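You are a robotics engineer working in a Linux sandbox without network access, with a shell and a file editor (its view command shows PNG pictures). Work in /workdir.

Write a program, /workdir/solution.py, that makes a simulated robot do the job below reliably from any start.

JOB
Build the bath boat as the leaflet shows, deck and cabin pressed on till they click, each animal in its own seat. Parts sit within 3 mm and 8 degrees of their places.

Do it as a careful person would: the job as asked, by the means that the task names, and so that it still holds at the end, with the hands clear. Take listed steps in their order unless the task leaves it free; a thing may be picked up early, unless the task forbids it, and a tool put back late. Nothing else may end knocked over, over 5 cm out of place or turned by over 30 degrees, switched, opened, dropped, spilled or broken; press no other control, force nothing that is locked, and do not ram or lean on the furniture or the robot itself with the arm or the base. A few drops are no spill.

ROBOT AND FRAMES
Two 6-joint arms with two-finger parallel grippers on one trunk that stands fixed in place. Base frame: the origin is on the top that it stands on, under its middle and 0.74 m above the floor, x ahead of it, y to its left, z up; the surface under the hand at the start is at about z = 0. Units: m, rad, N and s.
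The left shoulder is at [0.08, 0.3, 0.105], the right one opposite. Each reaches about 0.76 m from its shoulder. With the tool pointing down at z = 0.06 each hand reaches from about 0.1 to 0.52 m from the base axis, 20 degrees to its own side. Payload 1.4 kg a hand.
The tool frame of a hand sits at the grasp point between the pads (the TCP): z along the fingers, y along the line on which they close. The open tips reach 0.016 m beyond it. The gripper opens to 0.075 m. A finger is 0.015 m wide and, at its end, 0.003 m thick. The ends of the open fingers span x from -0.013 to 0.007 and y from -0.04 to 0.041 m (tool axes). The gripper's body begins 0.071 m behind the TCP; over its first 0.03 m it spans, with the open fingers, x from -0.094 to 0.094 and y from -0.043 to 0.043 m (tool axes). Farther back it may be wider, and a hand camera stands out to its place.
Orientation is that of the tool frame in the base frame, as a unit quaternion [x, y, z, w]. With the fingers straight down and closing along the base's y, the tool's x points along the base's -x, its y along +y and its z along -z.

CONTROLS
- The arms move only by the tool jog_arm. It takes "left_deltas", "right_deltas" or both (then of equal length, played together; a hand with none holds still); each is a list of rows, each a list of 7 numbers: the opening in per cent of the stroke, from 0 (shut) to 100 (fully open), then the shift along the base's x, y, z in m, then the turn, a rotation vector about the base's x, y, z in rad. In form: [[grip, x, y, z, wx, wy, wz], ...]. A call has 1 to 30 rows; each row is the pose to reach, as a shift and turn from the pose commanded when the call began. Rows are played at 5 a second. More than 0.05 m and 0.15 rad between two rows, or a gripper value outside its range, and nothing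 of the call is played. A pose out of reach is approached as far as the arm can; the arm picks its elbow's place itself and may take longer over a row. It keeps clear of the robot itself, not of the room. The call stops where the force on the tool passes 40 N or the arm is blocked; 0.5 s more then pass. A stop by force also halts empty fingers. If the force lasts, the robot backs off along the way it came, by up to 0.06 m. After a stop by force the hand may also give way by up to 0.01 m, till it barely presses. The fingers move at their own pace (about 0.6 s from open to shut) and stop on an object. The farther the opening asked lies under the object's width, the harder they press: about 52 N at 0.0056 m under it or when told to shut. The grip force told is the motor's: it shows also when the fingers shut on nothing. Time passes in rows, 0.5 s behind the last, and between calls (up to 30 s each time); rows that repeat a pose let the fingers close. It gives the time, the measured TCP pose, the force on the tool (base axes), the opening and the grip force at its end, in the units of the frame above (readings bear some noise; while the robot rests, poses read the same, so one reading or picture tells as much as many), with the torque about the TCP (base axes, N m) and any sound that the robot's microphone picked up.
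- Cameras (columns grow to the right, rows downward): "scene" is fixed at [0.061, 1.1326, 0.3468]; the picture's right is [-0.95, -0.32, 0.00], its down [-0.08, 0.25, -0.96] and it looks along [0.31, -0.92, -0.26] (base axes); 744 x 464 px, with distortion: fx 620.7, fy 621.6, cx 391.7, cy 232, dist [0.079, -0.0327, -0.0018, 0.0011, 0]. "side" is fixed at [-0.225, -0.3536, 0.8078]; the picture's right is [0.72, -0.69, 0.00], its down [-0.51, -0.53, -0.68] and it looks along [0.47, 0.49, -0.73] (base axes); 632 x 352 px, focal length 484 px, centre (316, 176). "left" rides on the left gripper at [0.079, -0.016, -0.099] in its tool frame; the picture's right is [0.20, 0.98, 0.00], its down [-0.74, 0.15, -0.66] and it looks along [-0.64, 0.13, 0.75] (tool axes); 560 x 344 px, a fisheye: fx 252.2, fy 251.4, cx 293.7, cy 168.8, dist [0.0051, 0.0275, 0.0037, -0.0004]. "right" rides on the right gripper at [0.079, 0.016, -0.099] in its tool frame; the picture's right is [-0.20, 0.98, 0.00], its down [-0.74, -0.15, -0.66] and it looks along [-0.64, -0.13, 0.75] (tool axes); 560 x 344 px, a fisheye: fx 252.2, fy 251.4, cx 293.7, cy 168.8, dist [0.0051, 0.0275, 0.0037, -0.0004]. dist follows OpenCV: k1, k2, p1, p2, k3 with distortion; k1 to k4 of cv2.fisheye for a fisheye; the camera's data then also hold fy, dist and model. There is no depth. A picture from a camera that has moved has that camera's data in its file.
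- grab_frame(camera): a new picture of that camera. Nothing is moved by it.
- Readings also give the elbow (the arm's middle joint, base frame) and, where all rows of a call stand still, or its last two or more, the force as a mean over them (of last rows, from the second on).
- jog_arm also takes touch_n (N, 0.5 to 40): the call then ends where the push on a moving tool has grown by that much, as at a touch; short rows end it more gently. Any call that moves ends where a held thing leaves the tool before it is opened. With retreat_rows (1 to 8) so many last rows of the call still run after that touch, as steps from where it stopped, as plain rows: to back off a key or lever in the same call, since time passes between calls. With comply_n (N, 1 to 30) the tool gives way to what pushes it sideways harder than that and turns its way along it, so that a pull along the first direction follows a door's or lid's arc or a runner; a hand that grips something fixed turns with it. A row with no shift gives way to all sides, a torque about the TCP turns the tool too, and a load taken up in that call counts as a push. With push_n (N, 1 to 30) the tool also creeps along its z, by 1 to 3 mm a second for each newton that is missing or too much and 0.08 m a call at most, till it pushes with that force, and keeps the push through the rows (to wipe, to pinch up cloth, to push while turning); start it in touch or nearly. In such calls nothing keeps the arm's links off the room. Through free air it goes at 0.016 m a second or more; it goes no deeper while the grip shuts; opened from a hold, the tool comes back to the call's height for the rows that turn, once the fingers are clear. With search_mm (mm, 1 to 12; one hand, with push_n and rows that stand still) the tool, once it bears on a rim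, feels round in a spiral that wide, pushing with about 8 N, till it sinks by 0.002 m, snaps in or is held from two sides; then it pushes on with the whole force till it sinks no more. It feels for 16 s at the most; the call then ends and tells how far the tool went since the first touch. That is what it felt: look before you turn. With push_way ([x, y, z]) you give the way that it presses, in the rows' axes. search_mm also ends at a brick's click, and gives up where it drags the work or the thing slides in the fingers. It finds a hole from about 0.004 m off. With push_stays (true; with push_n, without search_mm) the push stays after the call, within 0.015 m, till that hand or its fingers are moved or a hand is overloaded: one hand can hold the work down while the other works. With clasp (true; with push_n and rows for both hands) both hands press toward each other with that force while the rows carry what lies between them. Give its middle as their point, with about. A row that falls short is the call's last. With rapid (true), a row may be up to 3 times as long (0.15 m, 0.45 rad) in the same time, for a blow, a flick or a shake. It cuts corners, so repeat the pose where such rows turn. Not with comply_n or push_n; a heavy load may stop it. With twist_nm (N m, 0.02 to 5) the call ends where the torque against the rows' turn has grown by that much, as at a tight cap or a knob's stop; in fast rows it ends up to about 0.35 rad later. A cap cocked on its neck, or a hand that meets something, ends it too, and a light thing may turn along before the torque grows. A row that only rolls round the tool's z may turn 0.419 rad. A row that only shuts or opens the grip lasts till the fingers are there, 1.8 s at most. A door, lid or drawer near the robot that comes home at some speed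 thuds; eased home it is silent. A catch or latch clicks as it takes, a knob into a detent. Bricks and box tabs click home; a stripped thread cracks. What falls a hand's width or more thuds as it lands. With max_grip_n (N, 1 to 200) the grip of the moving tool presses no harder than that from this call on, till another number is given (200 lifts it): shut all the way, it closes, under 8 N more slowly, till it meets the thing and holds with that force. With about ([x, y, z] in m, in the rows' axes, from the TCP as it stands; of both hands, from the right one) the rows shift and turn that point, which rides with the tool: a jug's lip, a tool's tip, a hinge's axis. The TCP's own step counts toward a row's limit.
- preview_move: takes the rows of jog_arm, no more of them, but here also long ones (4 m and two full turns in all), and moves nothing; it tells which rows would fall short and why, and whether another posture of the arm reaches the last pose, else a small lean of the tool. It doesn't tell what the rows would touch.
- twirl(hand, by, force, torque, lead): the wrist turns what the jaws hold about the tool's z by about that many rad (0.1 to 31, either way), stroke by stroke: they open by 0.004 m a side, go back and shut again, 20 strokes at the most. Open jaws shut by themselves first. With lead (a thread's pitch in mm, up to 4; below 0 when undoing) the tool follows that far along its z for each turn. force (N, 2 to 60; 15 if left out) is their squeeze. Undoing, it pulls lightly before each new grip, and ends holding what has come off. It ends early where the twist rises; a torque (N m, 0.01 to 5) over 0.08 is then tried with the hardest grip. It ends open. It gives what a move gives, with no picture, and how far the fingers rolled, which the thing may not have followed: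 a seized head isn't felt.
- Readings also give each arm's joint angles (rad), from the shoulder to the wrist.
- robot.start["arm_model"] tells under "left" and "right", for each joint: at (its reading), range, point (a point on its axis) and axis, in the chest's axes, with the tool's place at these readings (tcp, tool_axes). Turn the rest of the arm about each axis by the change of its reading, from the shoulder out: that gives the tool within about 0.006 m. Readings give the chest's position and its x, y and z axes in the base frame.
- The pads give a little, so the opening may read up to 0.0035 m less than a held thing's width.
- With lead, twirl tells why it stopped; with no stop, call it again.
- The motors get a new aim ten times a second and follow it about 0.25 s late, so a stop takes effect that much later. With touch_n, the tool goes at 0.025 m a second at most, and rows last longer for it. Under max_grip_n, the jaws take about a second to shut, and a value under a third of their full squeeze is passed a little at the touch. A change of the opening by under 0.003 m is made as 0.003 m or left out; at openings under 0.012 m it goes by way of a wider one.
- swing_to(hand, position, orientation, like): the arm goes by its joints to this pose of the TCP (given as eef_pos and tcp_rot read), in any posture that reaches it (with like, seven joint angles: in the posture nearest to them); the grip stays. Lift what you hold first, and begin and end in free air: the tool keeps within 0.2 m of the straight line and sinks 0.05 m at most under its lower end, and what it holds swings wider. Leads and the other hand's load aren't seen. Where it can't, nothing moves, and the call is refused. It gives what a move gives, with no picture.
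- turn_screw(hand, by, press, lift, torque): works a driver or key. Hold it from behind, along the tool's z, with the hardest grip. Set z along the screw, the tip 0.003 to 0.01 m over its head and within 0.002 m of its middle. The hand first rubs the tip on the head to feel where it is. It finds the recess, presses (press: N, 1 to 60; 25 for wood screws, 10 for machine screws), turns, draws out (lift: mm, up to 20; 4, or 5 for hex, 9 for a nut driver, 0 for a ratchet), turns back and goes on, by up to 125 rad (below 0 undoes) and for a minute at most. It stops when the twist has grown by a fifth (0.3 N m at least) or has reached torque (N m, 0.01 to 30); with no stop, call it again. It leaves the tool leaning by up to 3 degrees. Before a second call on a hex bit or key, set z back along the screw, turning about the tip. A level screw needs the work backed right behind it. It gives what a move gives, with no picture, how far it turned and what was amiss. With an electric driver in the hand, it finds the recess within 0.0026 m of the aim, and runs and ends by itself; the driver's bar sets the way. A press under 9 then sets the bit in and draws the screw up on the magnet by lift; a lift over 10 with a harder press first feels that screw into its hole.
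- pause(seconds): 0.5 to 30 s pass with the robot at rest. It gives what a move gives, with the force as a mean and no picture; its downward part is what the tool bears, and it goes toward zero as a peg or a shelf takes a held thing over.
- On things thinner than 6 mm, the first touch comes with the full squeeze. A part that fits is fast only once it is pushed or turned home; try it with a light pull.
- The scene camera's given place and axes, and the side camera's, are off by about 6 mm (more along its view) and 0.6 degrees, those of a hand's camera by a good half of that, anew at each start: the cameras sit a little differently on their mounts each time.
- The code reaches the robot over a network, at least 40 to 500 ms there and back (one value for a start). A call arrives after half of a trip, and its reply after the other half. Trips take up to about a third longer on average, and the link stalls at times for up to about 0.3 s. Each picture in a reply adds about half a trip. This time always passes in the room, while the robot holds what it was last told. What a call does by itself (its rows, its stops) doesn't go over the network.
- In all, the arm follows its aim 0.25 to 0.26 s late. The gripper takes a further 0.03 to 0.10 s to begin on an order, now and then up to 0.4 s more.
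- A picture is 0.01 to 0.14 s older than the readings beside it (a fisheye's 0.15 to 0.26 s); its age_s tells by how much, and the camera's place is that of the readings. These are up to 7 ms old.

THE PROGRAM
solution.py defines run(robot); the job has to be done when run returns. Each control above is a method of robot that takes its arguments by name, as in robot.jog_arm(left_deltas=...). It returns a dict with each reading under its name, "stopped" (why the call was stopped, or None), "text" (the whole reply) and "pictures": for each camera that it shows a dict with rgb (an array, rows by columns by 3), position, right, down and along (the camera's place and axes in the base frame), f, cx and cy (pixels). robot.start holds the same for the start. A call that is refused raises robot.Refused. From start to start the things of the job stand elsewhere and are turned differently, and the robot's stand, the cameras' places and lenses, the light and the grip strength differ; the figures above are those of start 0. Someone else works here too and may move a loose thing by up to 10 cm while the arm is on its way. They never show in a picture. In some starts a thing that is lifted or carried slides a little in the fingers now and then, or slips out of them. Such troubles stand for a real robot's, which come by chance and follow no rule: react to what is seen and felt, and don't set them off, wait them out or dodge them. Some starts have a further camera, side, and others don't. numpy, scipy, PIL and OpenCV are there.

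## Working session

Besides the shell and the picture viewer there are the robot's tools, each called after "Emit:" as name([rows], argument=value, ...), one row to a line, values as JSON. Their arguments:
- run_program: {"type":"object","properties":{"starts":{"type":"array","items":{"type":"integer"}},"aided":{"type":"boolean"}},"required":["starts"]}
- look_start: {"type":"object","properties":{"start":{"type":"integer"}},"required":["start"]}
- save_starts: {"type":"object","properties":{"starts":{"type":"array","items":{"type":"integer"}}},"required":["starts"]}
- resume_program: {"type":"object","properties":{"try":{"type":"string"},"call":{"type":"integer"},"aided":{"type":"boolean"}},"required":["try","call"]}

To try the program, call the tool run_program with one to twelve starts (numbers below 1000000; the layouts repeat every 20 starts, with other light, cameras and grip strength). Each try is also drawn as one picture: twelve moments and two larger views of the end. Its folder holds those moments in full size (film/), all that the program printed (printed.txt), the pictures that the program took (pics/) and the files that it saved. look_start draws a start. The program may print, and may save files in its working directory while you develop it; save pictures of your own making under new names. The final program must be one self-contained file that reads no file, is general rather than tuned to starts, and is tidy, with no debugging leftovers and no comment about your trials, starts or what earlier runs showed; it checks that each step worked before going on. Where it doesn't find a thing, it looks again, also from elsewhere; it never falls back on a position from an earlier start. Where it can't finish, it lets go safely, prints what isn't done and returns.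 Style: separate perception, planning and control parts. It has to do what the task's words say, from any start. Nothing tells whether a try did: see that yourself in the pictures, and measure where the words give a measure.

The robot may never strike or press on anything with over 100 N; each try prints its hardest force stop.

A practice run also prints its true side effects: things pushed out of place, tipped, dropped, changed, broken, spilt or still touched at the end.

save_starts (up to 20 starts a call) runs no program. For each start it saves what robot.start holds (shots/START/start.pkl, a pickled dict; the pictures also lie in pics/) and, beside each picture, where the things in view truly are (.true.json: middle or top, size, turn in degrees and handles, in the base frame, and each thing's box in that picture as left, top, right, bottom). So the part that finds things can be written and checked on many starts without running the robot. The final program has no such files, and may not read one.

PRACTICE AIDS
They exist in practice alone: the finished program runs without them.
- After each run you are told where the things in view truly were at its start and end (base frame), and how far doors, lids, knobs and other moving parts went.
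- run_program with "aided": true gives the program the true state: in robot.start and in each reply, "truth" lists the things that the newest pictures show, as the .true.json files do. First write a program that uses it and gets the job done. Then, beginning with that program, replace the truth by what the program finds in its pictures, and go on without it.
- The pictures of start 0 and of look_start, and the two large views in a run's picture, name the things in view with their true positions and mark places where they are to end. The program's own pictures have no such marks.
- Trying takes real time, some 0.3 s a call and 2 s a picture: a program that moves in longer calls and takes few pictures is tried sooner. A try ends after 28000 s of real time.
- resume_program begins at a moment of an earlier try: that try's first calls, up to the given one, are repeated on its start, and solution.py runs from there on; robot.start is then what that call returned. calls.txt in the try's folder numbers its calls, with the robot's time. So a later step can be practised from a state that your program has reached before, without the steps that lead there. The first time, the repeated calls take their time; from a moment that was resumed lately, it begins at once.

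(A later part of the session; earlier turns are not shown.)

```bash
cd /workdir/src; cat 28_palette.py 30_view.py 32_belief.py
```

```text
# ======================================================================================
# Models: the paints, relative to the colour of the table
# ======================================================================================

PAINTS = np.array([  # mean and spread of the three colour features, and their correlations
    (0.001, 0.000, -0.12, 0.007, 0.005, 0.21, 0.00, 0.00, 0.00),  # table
    (0.445, -0.023, -0.93, 0.105, 0.016, 0.30, -0.65, -0.15, -0.10),  # red
    (0.049, -0.038, 0.10, 0.009, 0.007, 0.25, -0.35, 0.00, 0.10),  # white
    (0.140, -0.242, -0.45, 0.024, 0.046, 0.33, -0.80, -0.40, 0.45),  # yellow
    (0.112, -0.230, -0.28, 0.014, 0.030, 0.28, -0.55, 0.00, 0.10),  # lemon
    (0.169, -0.197, -0.43, 0.017, 0.024, 0.27, -0.65, 0.30, -0.15),  # ochre
    (0.290, -0.104, -0.78, 0.040, 0.028, 0.28, -0.50, 0.00, 0.20),  # brown
    (0.330, -0.117, -0.50, 0.055, 0.024, 0.31, -0.20, -0.30, -0.20),  # orange
    (-0.195, -0.250, -0.58, 0.038, 0.040, 0.28, 0.85, 0.30, 0.10),  # green
    (-0.124, 0.192, -0.98, 0.035, 0.046, 0.37, -0.80, 0.40, -0.50),  # blue
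    (0.108, 0.150, -0.68, 0.026, 0.045, 0.27, 0.25, 0.00, -0.10),  # purple
    (0.035, -0.015, -1.35, 0.038, 0.017, 0.38, -0.10, -0.20, 0.00),  # black
    (0.036, -0.026, -0.08, 0.012, 0.008, 0.38, -0.50, 0.00, 0.00),  # steel
    (-0.015, 0.003, -0.25, 0.016, 0.010, 0.26, -0.20, 0.10, -0.10),  # glass
    (0.052, -0.045, 0.05, 0.016, 0.014, 0.30, -0.35, 0.00, 0.10),  # printed paper
    (0.020, -0.005, -0.55, 0.100, 0.050, 0.40, 0.00, 0.00, 0.00),  # steel that mirrors the ground
])
PAINT_MEAN = PAINTS[:, :3]
PAINT_SHARPNESS = np.linalg.inv([np.array([(1, a, b), (a, 1, c), (b, c, 1)]) * np.outer(spreads, spreads)
                                 for *spreads, a, b, c in PAINTS[:, 3:]])
ANY_COLOUR = 12.0  # the likelihood of a colour that belongs to none of the paints
LENS_CIRCLE = 292  # px; a fisheye picture is black beyond it

# ======================================================================================
# Perception: pictures, colours and edges
# ======================================================================================


def colour_features(colour):
    """Two chromaticities and the log brightness of colours given relative to the table's."""
    total = colour.sum(-1) + 0.06
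    return np.stack([(colour[..., 0] - colour[..., 1]) / total,
                     (colour[..., 2] - colour[..., 1]) / total, np.log(total / 3)], -1)


def colour_misfit(features, paint):
    """Squared Mahalanobis distance of colour features from a paint."""
    gap = features - PAINT_MEAN[paint]
    return np.einsum("...i,...ij,...j->...", gap, PAINT_SHARPNESS[paint], gap)


def paint_gains(features):
    """For each paint, how much a colour speaks for it (up to 1) or for something else (to -1)."""
    f = features.reshape(-1, 3).T.astype(np.float32)
    terms = np.r_[(f[:, None] * f).reshape(9, -1), f, np.ones_like(f[:1])]
    towards = np.einsum("pij,pj->pi", PAINT_SHARPNESS, PAINT_MEAN)
    factors = np.c_[PAINT_SHARPNESS.reshape(-1, 9), -2 * towards, np.sum(towards * PAINT_MEAN, 1)]
    tail = 1 / (1 + factors.astype(np.float32) @ terms / 5)
    height = np.sqrt(np.linalg.det(PAINT_SHARPNESS))[:, None].astype(np.float32)
    density = height * np.square(np.square(tail))
    other = density[TABLE] + ANY_COLOUR
    gains = (density - other) / (density + other)
    gains[TABLE] = (density[TABLE] - ANY_COLOUR) / other
    return gains.reshape(-1, *features.shape[:-1])


class View:
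    """One picture with its lens and the pose that its camera is believed to have had."""

    def __init__(self, picture):
        self.rgb = np.asarray(picture["rgb"], np.float32)
        self.height, self.width = self.rgb.shape[:2]
        self.fisheye = picture.get("model") == "fisheye"
        self.focal = np.array([picture["f"], picture.get("fy", picture["f"])], float)
        self.centre = np.array([picture["cx"], picture["cy"]], float)
        self.bend = np.array(picture.get("dist", np.zeros(5)), float)
        axes = np.array([picture["right"], picture["down"], picture["along"]], float).T
        self.pose = pose(Rotation.from_matrix(axes).as_matrix(), picture["position"])
        self.colour = self.rgb / 128

    def _gains(self):
        features = colour_features(cv2.GaussianBlur(self.colour, (3, 3), 0.6))
        gains = paint_gains(features)
        detail = np.abs(features - cv2.GaussianBlur(features, (0, 0), 3)) @ np.float32([3, 3, 1]) > 0.17
        busy = cv2.GaussianBlur(detail.astype(np.float32), (0, 0), 8)
        gains[PRINT] = np.minimum(np.clip(12 * busy - 1, -1, 1), -gains[TABLE])
        gains[MIRROR] = np.clip(-0.1 - features[..., 2], -0.2, 0.3)
        return gains

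    def gains(self, paints, pixels):
        return self._gains[paints, pixels[..., 1], pixels[..., 0]]

    def project(self, points):
        """Pixels of points given in the camera's frame."""
        k = self.bend
        if self.fisheye:
            off_axis = norm(points[..., :2]) + 1e-12
            angle = np.arctan2(off_axis, points[..., 2])
            a2 = angle * angle
            scale = angle * (1 + a2 * (k[0] + a2 * (k[1] + a2 * (k[2] + a2 * k[3])))) / off_axis
            return points[..., :2] * scale[..., None] * self.focal + self.centre
        depth = np.maximum(points[..., 2], 0.8 * norm(points[..., :2]) + 1e-9)
        x, y = points[..., 0] / depth, points[..., 1] / depth
        r2 = x * x + y * y
        scale = 1 + r2 * (k[0] + r2 * (k[1] + r2 * k[4]))
        flat = np.stack([x * scale + 2 * k[2] * x * y + k[3] * (r2 + 2 * x * x),
                         y * scale + 2 * k[3] * x * y + k[2] * (r2 + 2 * y * y)], -1)
        return flat * self.focal + self.centre

    def rays(self, pixels):
        """Unit rays through pixels, in the camera's frame."""
        flat = (np.asarray(pixels, float) - self.centre) / self.focal
        for _ in range(6):
            if self.fisheye:
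                angle = norm(flat)[..., None]
                rays = np.concatenate([flat * np.sinc(angle / np.pi), np.cos(angle)], -1)
            else:
                rays = unit(np.concatenate([flat, np.ones_like(flat[..., :1])], -1))
            flat = flat + 0.85 * (pixels - self.project(rays)) / self.focal
        return rays

    def shows(self, pixels, border=2):
        inside = np.all((pixels > border) & (pixels < [self.width - 1 - border,
                                                       self.height - 1 - border]), -1)
        return inside & (norm(pixels - self.centre) < (LENS_CIRCLE if self.fisheye else 1e4))

    def pixels(self, points):
        return self.project(carry(invert(self.pose), points))

    def sample(self, pixels, image=None):
        image = self.colour if image is None else image
        grid = pixels.reshape(-1, pixels.shape[-2], 2).astype(np.float32)
        values = cv2.remap(image, grid, None, cv2.INTER_LINEAR, borderMode=cv2.BORDER_REPLICATE)
        return values.reshape(pixels.shape[:-1] + image.shape[2:])


def cast_scene(bodies, eye, rays):
    """Distance, paint and index of the first of the (mesh, pose) bodies along each ray."""
    depth, paint = np.full(len(rays), np.inf), np.full(len(rays), TABLE)
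    owner = np.full(len(rays), -1)
    for index, (mesh, frame) in enumerate(bodies):
        far, met = mesh.cast((eye - frame[:3, 3]) @ frame[:3, :3], rays @ frame[:3, :3])
        nearer = far < depth
        depth[nearer], paint[nearer], owner[nearer] = far[nearer], met[nearer], index
    return depth, paint, owner


class Edges:
    """The edges that one body should show in a view, and the likely matches of each."""

    def __init__(self, view, bodies, index, reach, most=500):
        mesh, frame = bodies[index]
        self.view = view
        in_camera = invert(view.pose) @ frame
        chosen = mesh.outline_samples(invert(in_camera)[:3, 3])
        points = carry(in_camera, mesh.edge_points[chosen])
        pixels = view.project(points)
        along = view.project(points + mesh.edge_ways[chosen] @ in_camera[:3, :3].T) - pixels
        keep = np.flatnonzero(view.shows(pixels, 4) & (norm(along) > 0.3))
        thinning = max(len(keep) / most, 1)
        keep = keep[np.arange(0, len(keep) - 0.5, thinning).astype(int)]
        chosen, points, pixels, along = chosen[keep], points[keep], pixels[keep], along[keep]
        across = unit(along) @ [[0, 1], [-1, 0]]
        keep, paints = self._visible(bodies, index, points, pixels, across)
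        self.chosen, self.pixels, self.across = chosen[keep], pixels[keep], across[keep]
        self.points, self.paints = mesh.edge_points[self.chosen], paints[keep]
        self.weights = np.minimum(norm(along[keep]) * thinning, 6) / 4
        self._match(reach)

    def _visible(self, bodies, index, points, pixels, across):
        beside = pixels[:, None] + across[:, None] * np.array([-0.7, 0.7, -2.5, 2.5])[:, None]
        rays = self.view.rays(beside.reshape(-1, 2)) @ self.view.pose[:3, :3].T
        depth, paint, owner = (a.reshape(-1, 4)
                               for a in cast_scene(bodies, self.view.pose[:3, 3], rays))
        distance = norm(points)[:, None]
        behind, slack = depth - distance, 0.012 * distance + 0.5 * MM
        own = (owner == index) & (np.abs(behind) < 3 * slack)
        covered = (behind < -slack) & ((owner != index) | (behind < -3 * slack))
        flush = (paint[:, 0] == paint[:, 1]) & np.all(behind[:, :2] < -0.3 * slack, 1)
        keep = own[:, :2].any(1) & ~covered[:, :2].any(1) & ~flush
        keep &= ~np.any(covered[:, 2:] & (owner[:, 2:] != index), 1)
        return keep, paint[:, :2]

    def _match(self, reach):
        """Up to three candidate offsets across each edge, with their plausibility."""
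        count = len(self.points)
        self.offsets, self.scores = np.zeros((count, 3)), np.zeros((count, 3))
        if count == 0:
            return
        steps = np.arange(-2 * math.ceil(reach) - 4, 2 * math.ceil(reach) + 5) / 2
        along = self.across @ [[0, 1], [-1, 0]]
        line = self.pixels[:, None] + self.across[:, None] * steps[:, None]
        profile = sum(self.view.sample(line + along[:, None] * k) for k in (-1.2, 0, 1.2)) / 3
        slope = norm(ndimage.correlate1d(profile, [-0.25, -0.5, -0.5, 0, 0.5, 0.5, 0.25], 1))
        below, peak, above = slope[:, 3:-5], slope[:, 4:-4], slope[:, 5:-3]
        row, at = np.nonzero((peak > below) & (peak >= above) & (peak > 0.025))
        below, peak, above = below[row, at], peak[row, at], above[row, at]
        offset = steps[at + 4] + 0.25 * (above - below) / (2 * peak - below - above)
        seen = colour_features(np.stack([profile[row, at], profile[row, at + 8]], 1))
        paints = self.paints[row]
        likeness = 1 / (1 + colour_misfit(seen, paints) / 60)
        likeness = np.where(paints == TABLE, np.maximum(likeness, 0.5), likeness).prod(1)
        expected = (PAINT_MEAN[paints[:, 1]] - PAINT_MEAN[paints[:, 0]]) * [1, 1, 0.1]
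        change = (seen[:, 1] - seen[:, 0]) * [1, 1, 0.1]
        agreement = np.sum(change * expected, 1) / (np.sum(expected ** 2, 1) + 1e-9)
        agreement = np.where(paints[:, 0] == paints[:, 1], 0.6, np.clip(1.6 * agreement, 0, 1))
        agreement = np.where(np.any(paints == MIRROR, 1), 0.7, agreement)
        score, offsets = np.zeros((2, count, len(steps)))
        score[row, at] = agreement ** 2 * likeness * peak ** 2 / (peak ** 2 + 0.08 ** 2)
        offsets[row, at] = offset
        best = np.argsort(-score * np.exp(-0.5 * (np.roll(steps, -4) / reach) ** 2), 1)[:, :3]
        self.offsets = np.take_along_axis(offsets, best, 1)
        self.scores = np.take_along_axis(score, best, 1)

    def pull(self, in_camera, spread):
        """Residuals (px), their weights, and their gradients by each point in the camera."""
        points = carry(in_camera, self.points)
        probes = self.view.project(points[:, None] + np.r_[np.zeros((1, 3)), np.eye(3) * 1e-6])
        moved = np.sum((probes - self.pixels[:, None]) * self.across[:, None], 2)
        gaps = self.offsets - moved[:, :1]
        belief = self.scores * np.exp(-0.5 * (gaps / spread) ** 2)
        total = belief.sum(1)
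        residuals = np.sum(belief * gaps, 1) / (total + 1e-12)
        weights = self.weights * total / (total + 0.08) * np.sqrt(self.scores.max(1))
        return residuals, weights, (moved[:, 1:] - moved[:, :1]) * 1e6, points

    def support(self, in_camera):
        """The share of the expected edges that the picture bears out."""
        return self.pull(in_camera, 0.8)[1].sum() / (self.weights.sum() + 1e-9)


# ======================================================================================
# Perception: what is believed about the robot and the things
# ======================================================================================


class Belief:
    """One Gaussian over the errors of all its members: an error-state Kalman filter."""

    def __init__(self):
        self.cov = np.zeros((0, 0))
        self.members = []

    def enrol(self, member, cov):
        start = len(self.cov)
        self.cov = block_diag(self.cov, cov)
        self.members.append(member)
        return slice(start, len(self.cov))

    def restate(self, span, jacobian, noise):
        """Make one member's error a function of all errors, plus fresh noise."""
        change = np.eye(len(self.cov))
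        change[span] = jacobian
        self.cov = change @ self.cov @ change.T
        self.cov[span, span] += noise

    def doubt(self, jacobian):
        return jacobian @ self.cov @ jacobian.T

    def update(self, jacobian, information, pull):
        """Take in a measurement, given by its information and its weighted residual."""
        link = self.cov @ jacobian.T
        gain = link @ np.linalg.inv(np.eye(len(pull)) + information @ jacobian @ link)
        step = gain @ pull
        self.cov = self.cov - gain @ information @ link.T
        self.cov = (self.cov + self.cov.T) / 2
        for member in self.members:
            member.correct(step[member.span])


class Node:
    """An uncertain frame, fixed in the room or riding on a parent."""

    def __init__(self, belief, parent, local, cov):
        self.belief, self.parent, self.local = belief, parent, local
        self.span = belief.enrol(self, cov)

    @property
    def frame(self):
        return self.local if self.parent is None else self.parent.frame @ self.local

    def correct(self, step):
        self.local = nudge(self.local, step)

    def jacobian(self):
        """How the frame moves in the room with each error of the belief."""
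        result, axes = np.zeros((6, len(self.belief.cov))), np.eye(3)
        if self.parent is not None:
            axes = self.parent.frame[:3, :3]
            result = lever(np.eye(3), axes @ self.local[:3, 3]) @ self.parent.jacobian()
        result[:, self.span] += lever(axes, np.zeros(3))
        return result

    def jacobian_against(self, other):
        """How the frame seems to move, in the room's axes, while another is taken as fixed."""
        if other is None:
            return self.jacobian()
        arm = self.frame[:3, 3] - other.frame[:3, 3]
        return self.jacobian() - lever(np.eye(3), arm) @ other.jacobian()

    def put(self, parent, local, cov):
        """Start afresh at a new place."""
        self.parent, self.local = parent, local
        self.belief.restate(self.span, 0, cov)

    def hand_to(self, parent, noise):
        """Ride on another parent from now on, without moving."""
        above = np.eye(4) if parent is None else parent.frame
        jacobian = lever(above[:3, :3].T, np.zeros(3)) @ self.jacobian_against(parent)
        self.belief.restate(self.span, jacobian, noise)
        self.parent, self.local = parent, invert(above) @ self.frame

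    def loosen(self, noise):
        """Allow for a movement whose covariance is given in the room's axes."""
        axes = np.eye(3) if self.parent is None else self.parent.frame[:3, :3]
        back = lever(axes.T, np.zeros(3))
        self.belief.cov[self.span, self.span] += back @ noise @ back.T

    def constrain(self, other, step, cov):
        """Take in that the frame lies `step` from where it is believed to, as seen from another."""
        information = np.linalg.inv(cov)
        self.belief.update(self.jacobian_against(other), information, information @ step)


class ArmModel:
    """Where an arm truly is for given motor readings; its frame is that of the tool.

    Its errors are the foot's pose, each joint's zero, each joint's yield under the arm's weight,
    and a slop of the tool that changes with the posture.
    """

    FOOT, ZERO, YIELD, SLOP = (slice(6 * k, 6 * k + 6) for k in range(4))
    USUAL = np.r_[10, 0, -3, 0, -15, 0, 0, 7, 0, 45, 0, 0, 0, 0.8, 0, 10, 14, 0, np.zeros(6)] / 1000
    DOUBT = np.r_[10, 6, 5, 10, 15, 10, 10, 12, 12, 40, 35, 50, 0, 1, 1, 5, 6, 0,
                  0.5, 0.5, 0.5, 2.5, 2.5, 2.5] / 1000
    BACKLASH = np.array([-3.2, -1.2, -0.2, -0.6, -0.9, -0.9]) / 1000

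    def __init__(self, belief, side, joints, width):
        self.belief, self.side, self.sign = belief, side, SIDES[side]
        self.errors = self.USUAL.copy()
        self.span = belief.enrol(self, np.diag(self.DOUBT ** 2))
        self.joints, self.drive, self.width = joints, np.zeros(6), width
        self.held = None
        self.correct(0)

    def correct(self, step):
        self.errors = self.errors + step
        self.foot = nudge(shift(*foot_of(self.sign)[:2, 3]), self.errors[self.FOOT])
        self.placing = self.foot @ shift(*-foot_of(self.sign)[:2, 3])
        self.torques = gravity_torques(self.sign, self.joints)
        self.bend = self.bend_at(self.torques, self.drive)
        self.links = self.placing @ link_frames(self.sign, self.joints + self.bend)
        self.frame = nudge(self.links[6], self.errors[self.SLOP])

    def bend_at(self, torques, drive):
        return self.errors[self.ZERO] + self.errors[self.YIELD] * torques + self.BACKLASH * drive

    def jacobian(self):
        twists = joint_twists(self.sign, self.links)
        result = np.zeros((6, len(self.belief.cov)))
        result[:, self.span] = np.c_[lever(np.eye(3), self.frame[:3, 3] - self.foot[:3, 3]),
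                                     twists, twists * self.torques, np.eye(6)]
        return result

    def read(self, joints, drive):
        """Take new readings, with the way in which each motor is being driven (-1 to 1)."""
        kept = math.exp(-norm(joints - self.joints) / 0.5 - norm(drive - self.drive) / 25)
        slop = slice(self.span.stop - 6, self.span.stop)
        self.belief.restate(slop, kept * np.eye(len(self.belief.cov))[slop],
                            (1 - kept ** 2) * np.diag(self.DOUBT[self.SLOP] ** 2))
        self.errors[self.SLOP] *= kept
        self.joints, self.drive = joints, drive
        self.correct(0)

    def links_at(self, joints):
        """The true frames of the links and the tool for other readings, or a stack of them."""
        return self.placing @ link_frames(self.sign, joints + self.bend)

    def joints_for(self, tool):
        """The readings at which the tool has a pose, or a stack of them; NaN out of reach."""
        joints = ideal_joints(self.sign, invert(self.placing) @ tool) - self.bend
        return np.where(np.all((joints > JOINT_LOW) & (joints < JOINT_HIGH), -1)[..., None],
                        joints, np.nan)

    def fine_joints_for(self, tool, drive):
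        """The same for one pose, with the yield and the backlash that the arm will have there."""
        bare = nudge(tool, -self.errors[self.SLOP])
        true = ideal_joints(self.sign, invert(self.placing) @ bare)
        return true - self.bend_at(gravity_torques(self.sign, true - self.bend), drive)
```

```bash
cd /workdir/src; cat 34_fit.py 35_detect.py
```

```text
# ======================================================================================
# Perception: fitting a model to a picture
# ======================================================================================

RANDOM = np.random.default_rng(0)


class Backdrop:
    """What the bodies that are already known hide or account for in a view."""

    STRIDE = 3

    def __init__(self, view, bodies):
        self.view = view
        columns, rows = (np.arange(1, n + 1, self.STRIDE) for n in (view.width, view.height))
        self.pixels = np.minimum(np.stack(np.meshgrid(columns, rows), -1),
                                 (view.width - 1, view.height - 1))
        self.rays = view.rays(self.pixels) @ view.pose[:3, :3].T
        self.depth = np.where(view.shows(self.pixels), np.inf, 0)
        self.taken = np.zeros(self.depth.shape, bool)
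        self.add(bodies)

    def add(self, bodies):
        depth, paint, _ = (a.reshape(self.depth.shape) for a in cast_scene(
            bodies, self.view.pose[:3, 3], self.rays.reshape(-1, 3)))
        self.depth = np.minimum(self.depth, depth)
        self.taken |= np.isfinite(depth)
        for each in np.unique(paint[np.isfinite(depth)]):
            alike = self.view.gains(each, self.pixels) > 0
            self.taken |= ndimage.binary_dilation(paint == each, iterations=2) & alike

    def _locate(self, points):
        """For points in the camera's frame: pixel, cell, and whether nothing hides them."""
        pixels = np.clip(self.view.project(points) + 0.5, 0, self.pixels[-1, -1]).astype(np.intp)
        cell = pixels[..., 1] // self.STRIDE, pixels[..., 0] // self.STRIDE
        return pixels, cell, (self.depth[cell] > norm(points) - 4 * MM) & (points[..., 2] > 0)

    def table_votes(self, points):
        """1 for each point that shows the table's colour, -1 for another, 0 if it is hidden."""
        pixels, cell, shown = self._locate(carry(invert(self.view.pose), points))
        return np.sign(self.view.gains(TABLE, pixels)) * (shown & ~self.taken[cell])

    def scores(self, mesh, frames, unseen=0.0):
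        """How many more pixels speak for each pose of a mesh than against it."""
        in_camera = invert(self.view.pose) @ frames
        points, paints, area = mesh.looks_from(invert(in_camera)[:, :3, 3])
        points = carry(in_camera, points)
        pixels, cell, shown = self._locate(points)
        gain = self.view.gains(paints, pixels)
        gain = np.where(self.taken[cell], np.minimum(gain, 0), gain)
        area = area[:, None] * (self.view.focal[0] / norm(points)) ** 2
        own = np.mean((np.where(shown, gain, unseen) * area)[:, :INNER_POINTS], 1)
        spill = np.mean((np.where(shown, np.maximum(gain, 0), 0) * area)[:, INNER_POINTS:], 1)
        return own - 0.8 * spill


def anneal(score, starts, noise, rounds=9, crowd=160):
    """Climb from poses to the best-scoring ones, by random steps that shrink."""
    frames, scores = starts, score(starts)
    for scale in 0.68 ** np.arange(rounds):
        best = np.argsort(-scores)[:max(3, round(24 * scale))]
        frames, scores = frames[best], scores[best]
        steps = scale * RANDOM.standard_normal((crowd, 6)) * (RANDOM.random((crowd, 6)) < 0.7)
        tried = nudge(frames[np.arange(crowd) % len(frames)], steps @ noise)
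        frames, scores = np.concatenate([frames, tried]), np.r_[scores, score(tried)]
    return frames[np.argmax(scores)], scores.max()


def sighting(view, others, mesh, frame):
    """A mesh's sample points in a view: pixels, paints, which of them show, and its size in pixels."""
    eye = view.pose[:3, 3]
    points, paints, area = mesh.looks_from(carry(invert(frame), eye))
    points = carry(frame, points)
    pixels, distance = view.pixels(points), norm(points - eye)
    shown = view.shows(pixels)
    if shown.any():
        _, met, owner = cast_scene([(mesh, frame)] + others, eye, unit(points - eye))
        shown[:INNER_POINTS] &= owner[:INNER_POINTS] == 0
        shown[INNER_POINTS:] &= owner[INNER_POINTS:] < 0
        paints = np.where(owner == 0, met, paints)
    size = area * np.mean((shown * (view.focal[0] / distance) ** 2)[:INNER_POINTS])
    return (pixels + 0.5).astype(np.intp), paints, shown, size


def blur(view, mesh, frame, prior):
    """A view's scale (px/m) at a mesh, and by how many pixels the mesh's outline may be off."""
    scale = view.focal[0] / max(norm(carry(frame, mesh.middle) - view.pose[:3, 3]), 0.1)
    return scale, scale * math.sqrt(np.trace(prior[:3, :3]) / 2 + np.trace(prior[3:, 3:]) * mesh.radius ** 2 / 3)


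def align(view, others, bodies, prior):
    """The common move, within the prior of the first, that lays bodies on their colours in a view."""
    backdrop, start = Backdrop(view, others), bodies[0][1]
    sharpness, noise = np.linalg.inv(prior + spread(0.2, 0.1)), root(prior)
    sizes = [sighting(view, [], *body)[3] + 100 for body in bodies]

    def score(frames):
        steps, moves = difference(frames, start), frames @ invert(start)
        return (sum(backdrop.scores(mesh, moves @ frame) / size for (mesh, frame), size in zip(bodies, sizes))
                - 0.01 * np.sum(steps @ sharpness * steps, 1))

    starts = nudge(start, 1.4 * RANDOM.standard_normal((500, 6)) @ noise)
    return anneal(score, starts, 0.6 * noise)[0] @ invert(start)


class Fit:
    """The pose at which a view shows a mesh, given a prior pose and covariance and other bodies."""

    def __init__(self, view, others, mesh, frame, prior, guess=None, reaches=None):
        self.view, self.others, self.mesh, self.start, self.prior = view, others, mesh, frame, prior
        self.frame = frame if guess is None else guess
        self.scale, off = blur(view, mesh, frame, prior)
        if guess is None and off > 3:
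            self.frame = align(view, others, [(mesh, frame)], prior) @ frame
        for reach in reaches or ((5, 3, 2) if off > 1.5 else (3.5, 2)):
            self._follow_edges(reach)
        self._judge()

    def _follow_edges(self, reach):
        edges = Edges(self.view, self.others + [(self.mesh, self.frame)], len(self.others), reach)
        to_camera, axes = invert(self.view.pose), self.view.pose[:3, :3]
        error = math.hypot(0.3, 0.15 * MM * self.scale)
        for tolerance in np.geomspace(0.6 * reach, 0.7, 5):
            residuals, weights, slopes, _ = edges.pull(to_camera @ self.frame, tolerance)
            slopes = slopes @ axes.T
            rows = np.c_[slopes, np.cross(edges.points @ self.frame[:3, :3].T, slopes)]
            weights = weights / (1 + weights.sum() / 60) / error ** 2
            self.information = rows.T * weights @ rows
            self.pull = (rows.T @ (weights * residuals)
                         + self.information @ difference(self.frame, self.start))
            self.step = self.prior @ np.linalg.solve(np.eye(6) + self.information @ self.prior, self.pull)
            self.frame = nudge(self.start, self.step)
        self.edges = edges
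        self.outline, self.support = 4 * edges.weights.sum(), edges.support(to_camera @ self.frame)

    def _judge(self):
        pixels, paints, shown, self.size = sighting(self.view, self.others, self.mesh, self.frame)
        self.shown = shown[:INNER_POINTS].mean()
        inner, outer = (np.flatnonzero(shown & ((np.arange(len(shown)) < INNER_POINTS) == on))
                        for on in (True, False))
        self.fill = self.view.gains(paints[inner], pixels[inner]).sum() / max(len(inner), 1)
        self.on_table = np.sum(self.view.gains(TABLE, pixels[outer]) > 0) / max(len(outer), 1)
        self.merit = self.size * (self.fill + self.support - 0.5)
        self.surprise = self.step @ np.linalg.solve(self.prior + spread(0.1, 0.05), self.step)

    @property
    def good(self):
        return self.support > 0.28 and self.fill > 0.1 and self.surprise < 30

    @property
    def plain(self):
        """Whether the mesh should be plain to see, were it there."""
        return self.shown > 0.6 and self.size > 250 and self.scale * MM > 0.55

    @property
    def weight(self):
        """How much this sighting counts towards believing in a thing."""
        return (min(self.scale * MM / 0.7, 1.3) * self.shown * np.clip(5 * self.support - 1.2, 0, 1.2)
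                * np.clip(2.5 * self.on_table - 1, 0.2, 1))

    def painted(self):
        """The sum, over all pixels that the mesh covers, of how well they match its paints."""
        corners = self.view.pixels(carry(self.frame, self.mesh.corners))
        low, high = corners.min(0).astype(int), corners.max(0).astype(int) + 2
        stride = max(1, round(math.sqrt(np.prod(high - low)) / 60))
        pixels = np.mgrid[low[0]:high[0]:stride, low[1]:high[1]:stride].reshape(2, -1).T
        pixels = pixels[self.view.shows(pixels)]
        _, paint, owner = cast_scene([(self.mesh, self.frame)] + self.others, self.view.pose[:3, 3],
                                     self.view.rays(pixels) @ self.view.pose[:3, :3].T)
        return self.view.gains(paint[owner == 0], pixels[owner == 0]).sum() * stride ** 2

    def measurement(self):
        """Information and pull, no surer than the models are exact."""
        floor = spread(25, 4) if self.mesh is LEAFLET.mesh else spread(0.12, 0.08)
        trust = np.clip((self.support - 0.2) / 0.25, 0.2, 1) ** 2 / max(self.surprise / 10, 1)
        damping = trust * np.linalg.inv(np.eye(6) + self.information @ floor)
        return damping @ self.information, damping @ self.pull

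# ======================================================================================
# Perception: finding things that are not yet known
# ======================================================================================

WORK_RADIUS = 0.76


def lying(millimetres, degrees):
    """The covariance of a thing that is known to stand on the table."""
    return spread((millimetres, millimetres, 0.15), (0.1, 0.1, degrees))


def in_work_zone(points):
    aside = np.abs(points[..., 1]) - foot_of(1)[1, 3]
    return (np.hypot(points[..., 0] - foot_of(1)[0, 3], aside) < WORK_RADIUS) & (points[..., 0] > -0.25)


def ground_points(view, rays, height):
    """Where rays meet a level plane; far away if they don't."""
    eye = view.pose[:3, 3]
    return eye + rays * (np.maximum(eye[2] - height, 0) / np.maximum(-rays[..., 2], 1e-3))[..., None]


def largest_patch(mask):
    labels, count = ndimage.label(mask, np.ones((3, 3)))
    return labels == 1 + np.argmax(np.bincount(labels.ravel())[1:]) if count else mask


def propose(backdrop, mesh, rests, cells, count=300, weigh=lambda frames: 1):
    """The pose of a mesh, lying in one of its rests, that best accounts for a patch of the view."""
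    count *= min(len(rests), 3)
    rays = RANDOM.choice(backdrop.rays[cells], count)
    frames = pose(rot_z(RANDOM.uniform(0, 2 * np.pi, count))) @ rests[np.arange(count) % len(rests)]
    points = mesh.looks_from(mesh.middle - np.einsum("ki,kij->kj", rays, frames[:, :3, :3]))[0]
    anchors = carry(frames, points[np.arange(count), RANDOM.integers(INNER_POINTS, size=count), None])[:, 0]
    frames[:, :3, 3] += ground_points(backdrop.view, rays, anchors[:, 2]) - anchors
    reach = 2 + 0.2 * mesh.radius / MM
    return anneal(lambda tried: backdrop.scores(mesh, tried, -0.2) * weigh(tried), frames,
                  root(spread((reach, reach, 0), (0, 0, 25))), rounds=7, crowd=120)


def find_leaflet(view, bodies, camera_doubt):
    """The fit of a printed board that stands on the table and faces the robot, or None."""
    backdrop, mesh = Backdrop(view, bodies), LEAFLET.mesh
    cells = (view.gains(PRINT, backdrop.pixels) > 0.5) & ~backdrop.taken
    cells &= np.any([in_work_zone(ground_points(view, backdrop.rays, z)) for z in (0.02, 0.1, 0.2)], 0)
    strip = np.linspace((-0.115, -0.2, 0), (-0.115, 0.2, 0), 20)

    def standing(frames):
        votes = backdrop.table_votes(carry(frames, strip))
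        facing = (np.sum(frames[:, :3, 0] * frames[:, :3, 3], 1) > 0.15) & in_work_zone(frames[:, :3, 3])
        return facing * np.sum(votes > 0, 1) / (np.sum(votes != 0, 1) + 2)

    fits = []
    for _ in range(4 if cells.any() else 0):
        frame, score = propose(backdrop, mesh, mesh.rests[:1], cells, 2000, standing)
        if score > 0:
            prior = camera_doubt(frame[:3, 3]) + lying(15, 4)
            fits.append(Fit(view, bodies, mesh, frame, prior, frame, (10, 6, 3, 2)))
    return max((fit for fit in fits if fit.support > 0.15), key=lambda fit: fit.merit, default=None)


class Search:
    """Goes through the patches of a view that nothing accounts for, the largest first."""

    def __init__(self, backdrop, bodies, allowed, camera_doubt):
        self.backdrop, self.bodies, self.camera_doubt = backdrop, list(bodies), camera_doubt
        self.view = view = backdrop.view
        self.open = (allowed(ground_points(view, backdrop.rays, 0.02)) & view.shows(backdrop.pixels)
                     & (view.gains(TABLE, backdrop.pixels) < 0.5))

    def finds(self, wanted):
        """Yield a fit for each thing found; `wanted` gives the rests to try for each mesh."""
        masks = {mesh: np.any([self.view.gains(paint, self.backdrop.pixels) > 0.3
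                               for paint in mesh.main_paints], 0) for mesh in wanted}
        for _ in range(24):
            free = self.open & ~self.backdrop.taken
            patch = max((largest_patch(mask & free) for mask in masks.values()), key=np.sum)
            if patch.sum() < 4:
                return
            fit = self._explain(patch, {mesh: rests for mesh, rests in wanted.items()
                                        if np.sum(masks[mesh] & patch) > 0.3 * patch.sum()})
            if fit is None:
                self.open &= ~patch
            else:
                self.bodies.append((fit.mesh, fit.frame))
                self.backdrop.add(self.bodies[-1:])
                yield fit

    def _explain(self, patch, rivals):
        proposals = [(*propose(self.backdrop, mesh, rests, patch), mesh) for mesh, rests in rivals.items()]
        best = max(score for _, score, _ in proposals)
        fits = [self._refine(mesh, frame) for frame, score, mesh in proposals if score > max(0.7 * best, 12)]
        fits = [fit for fit in fits if fit.support > 0.28 and fit.fill > 0.1 and fit.on_table > 0.3]
        return max(fits, key=lambda fit: fit.merit, default=None)

    def _refine(self, mesh, frame):
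        prior = self.camera_doubt(frame[:3, 3]) + lying(3, 10)
        if frame[2, 2] < 0.99:
            prior = prior + spread((0, 0, 1), (8, 8, 0))
        return Fit(self.view, self.bodies, mesh, frame, prior, frame)


class TableMap:
    """Where the table has been seen, and from that where the wall behind the leaflet stands."""

    CELL = 0.01

    def __init__(self):
        x, y = np.meshgrid(np.arange(-0.5, 1.1, self.CELL), np.arange(-1.2, 1.2, self.CELL), indexing="ij")
        self.points = np.stack([x, y, np.zeros_like(x)], -1)
        self.votes = np.zeros(x.shape)
        self.sides, self.wall = None, None

    def take_in(self, backdrop, leaflet):
        gap = self.points - backdrop.view.pose[:3, 3]
        self.votes += backdrop.table_votes(self.points) * np.minimum(-gap[..., 2] / norm(gap) ** 3, 5)
        top = largest_patch(ndimage.binary_opening(self.votes > 0.1, np.ones((3, 3))))
        if top.sum() > 500:
            self.sides = ConvexHull(self.points[top][:, :2]).equations
        if leaflet.found:
            self._find_wall(leaflet.frame)

    def _find_wall(self, leaflet):
        points, votes = self.points[self.votes != 0], np.sign(self.votes[self.votes != 0])
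        offsets, best = np.arange(0.08, 0.2, 0.005), -np.inf
        for angle in np.arange(-10, 11) * DEG:
            normal = rot_z(heading(leaflet) + angle)[:, 0]
            behind = (points - leaflet[:3, 3]) @ normal
            near = np.abs(behind - 0.14) < 0.11
            beyond = behind[near] - offsets[:, None]
            scores = (-np.sign(beyond) * (np.abs(beyond) < 0.04)) @ votes[near] - 100 * offsets
            if scores.max() > best:
                best = scores.max()
                self.wall = np.r_[normal, -normal @ leaflet[:3, 3] - offsets[np.argmax(scores)]]

    def inside(self, points):
        """How far points lie within the table's edges."""
        return -np.max(points[..., :2] @ self.sides[:, :2].T + self.sides[:, 2], -1)

    def before_wall(self, points):
        if self.wall is None:
            return np.ones(points.shape[:-1])
        return -(points @ self.wall[:3] + self.wall[3])
```

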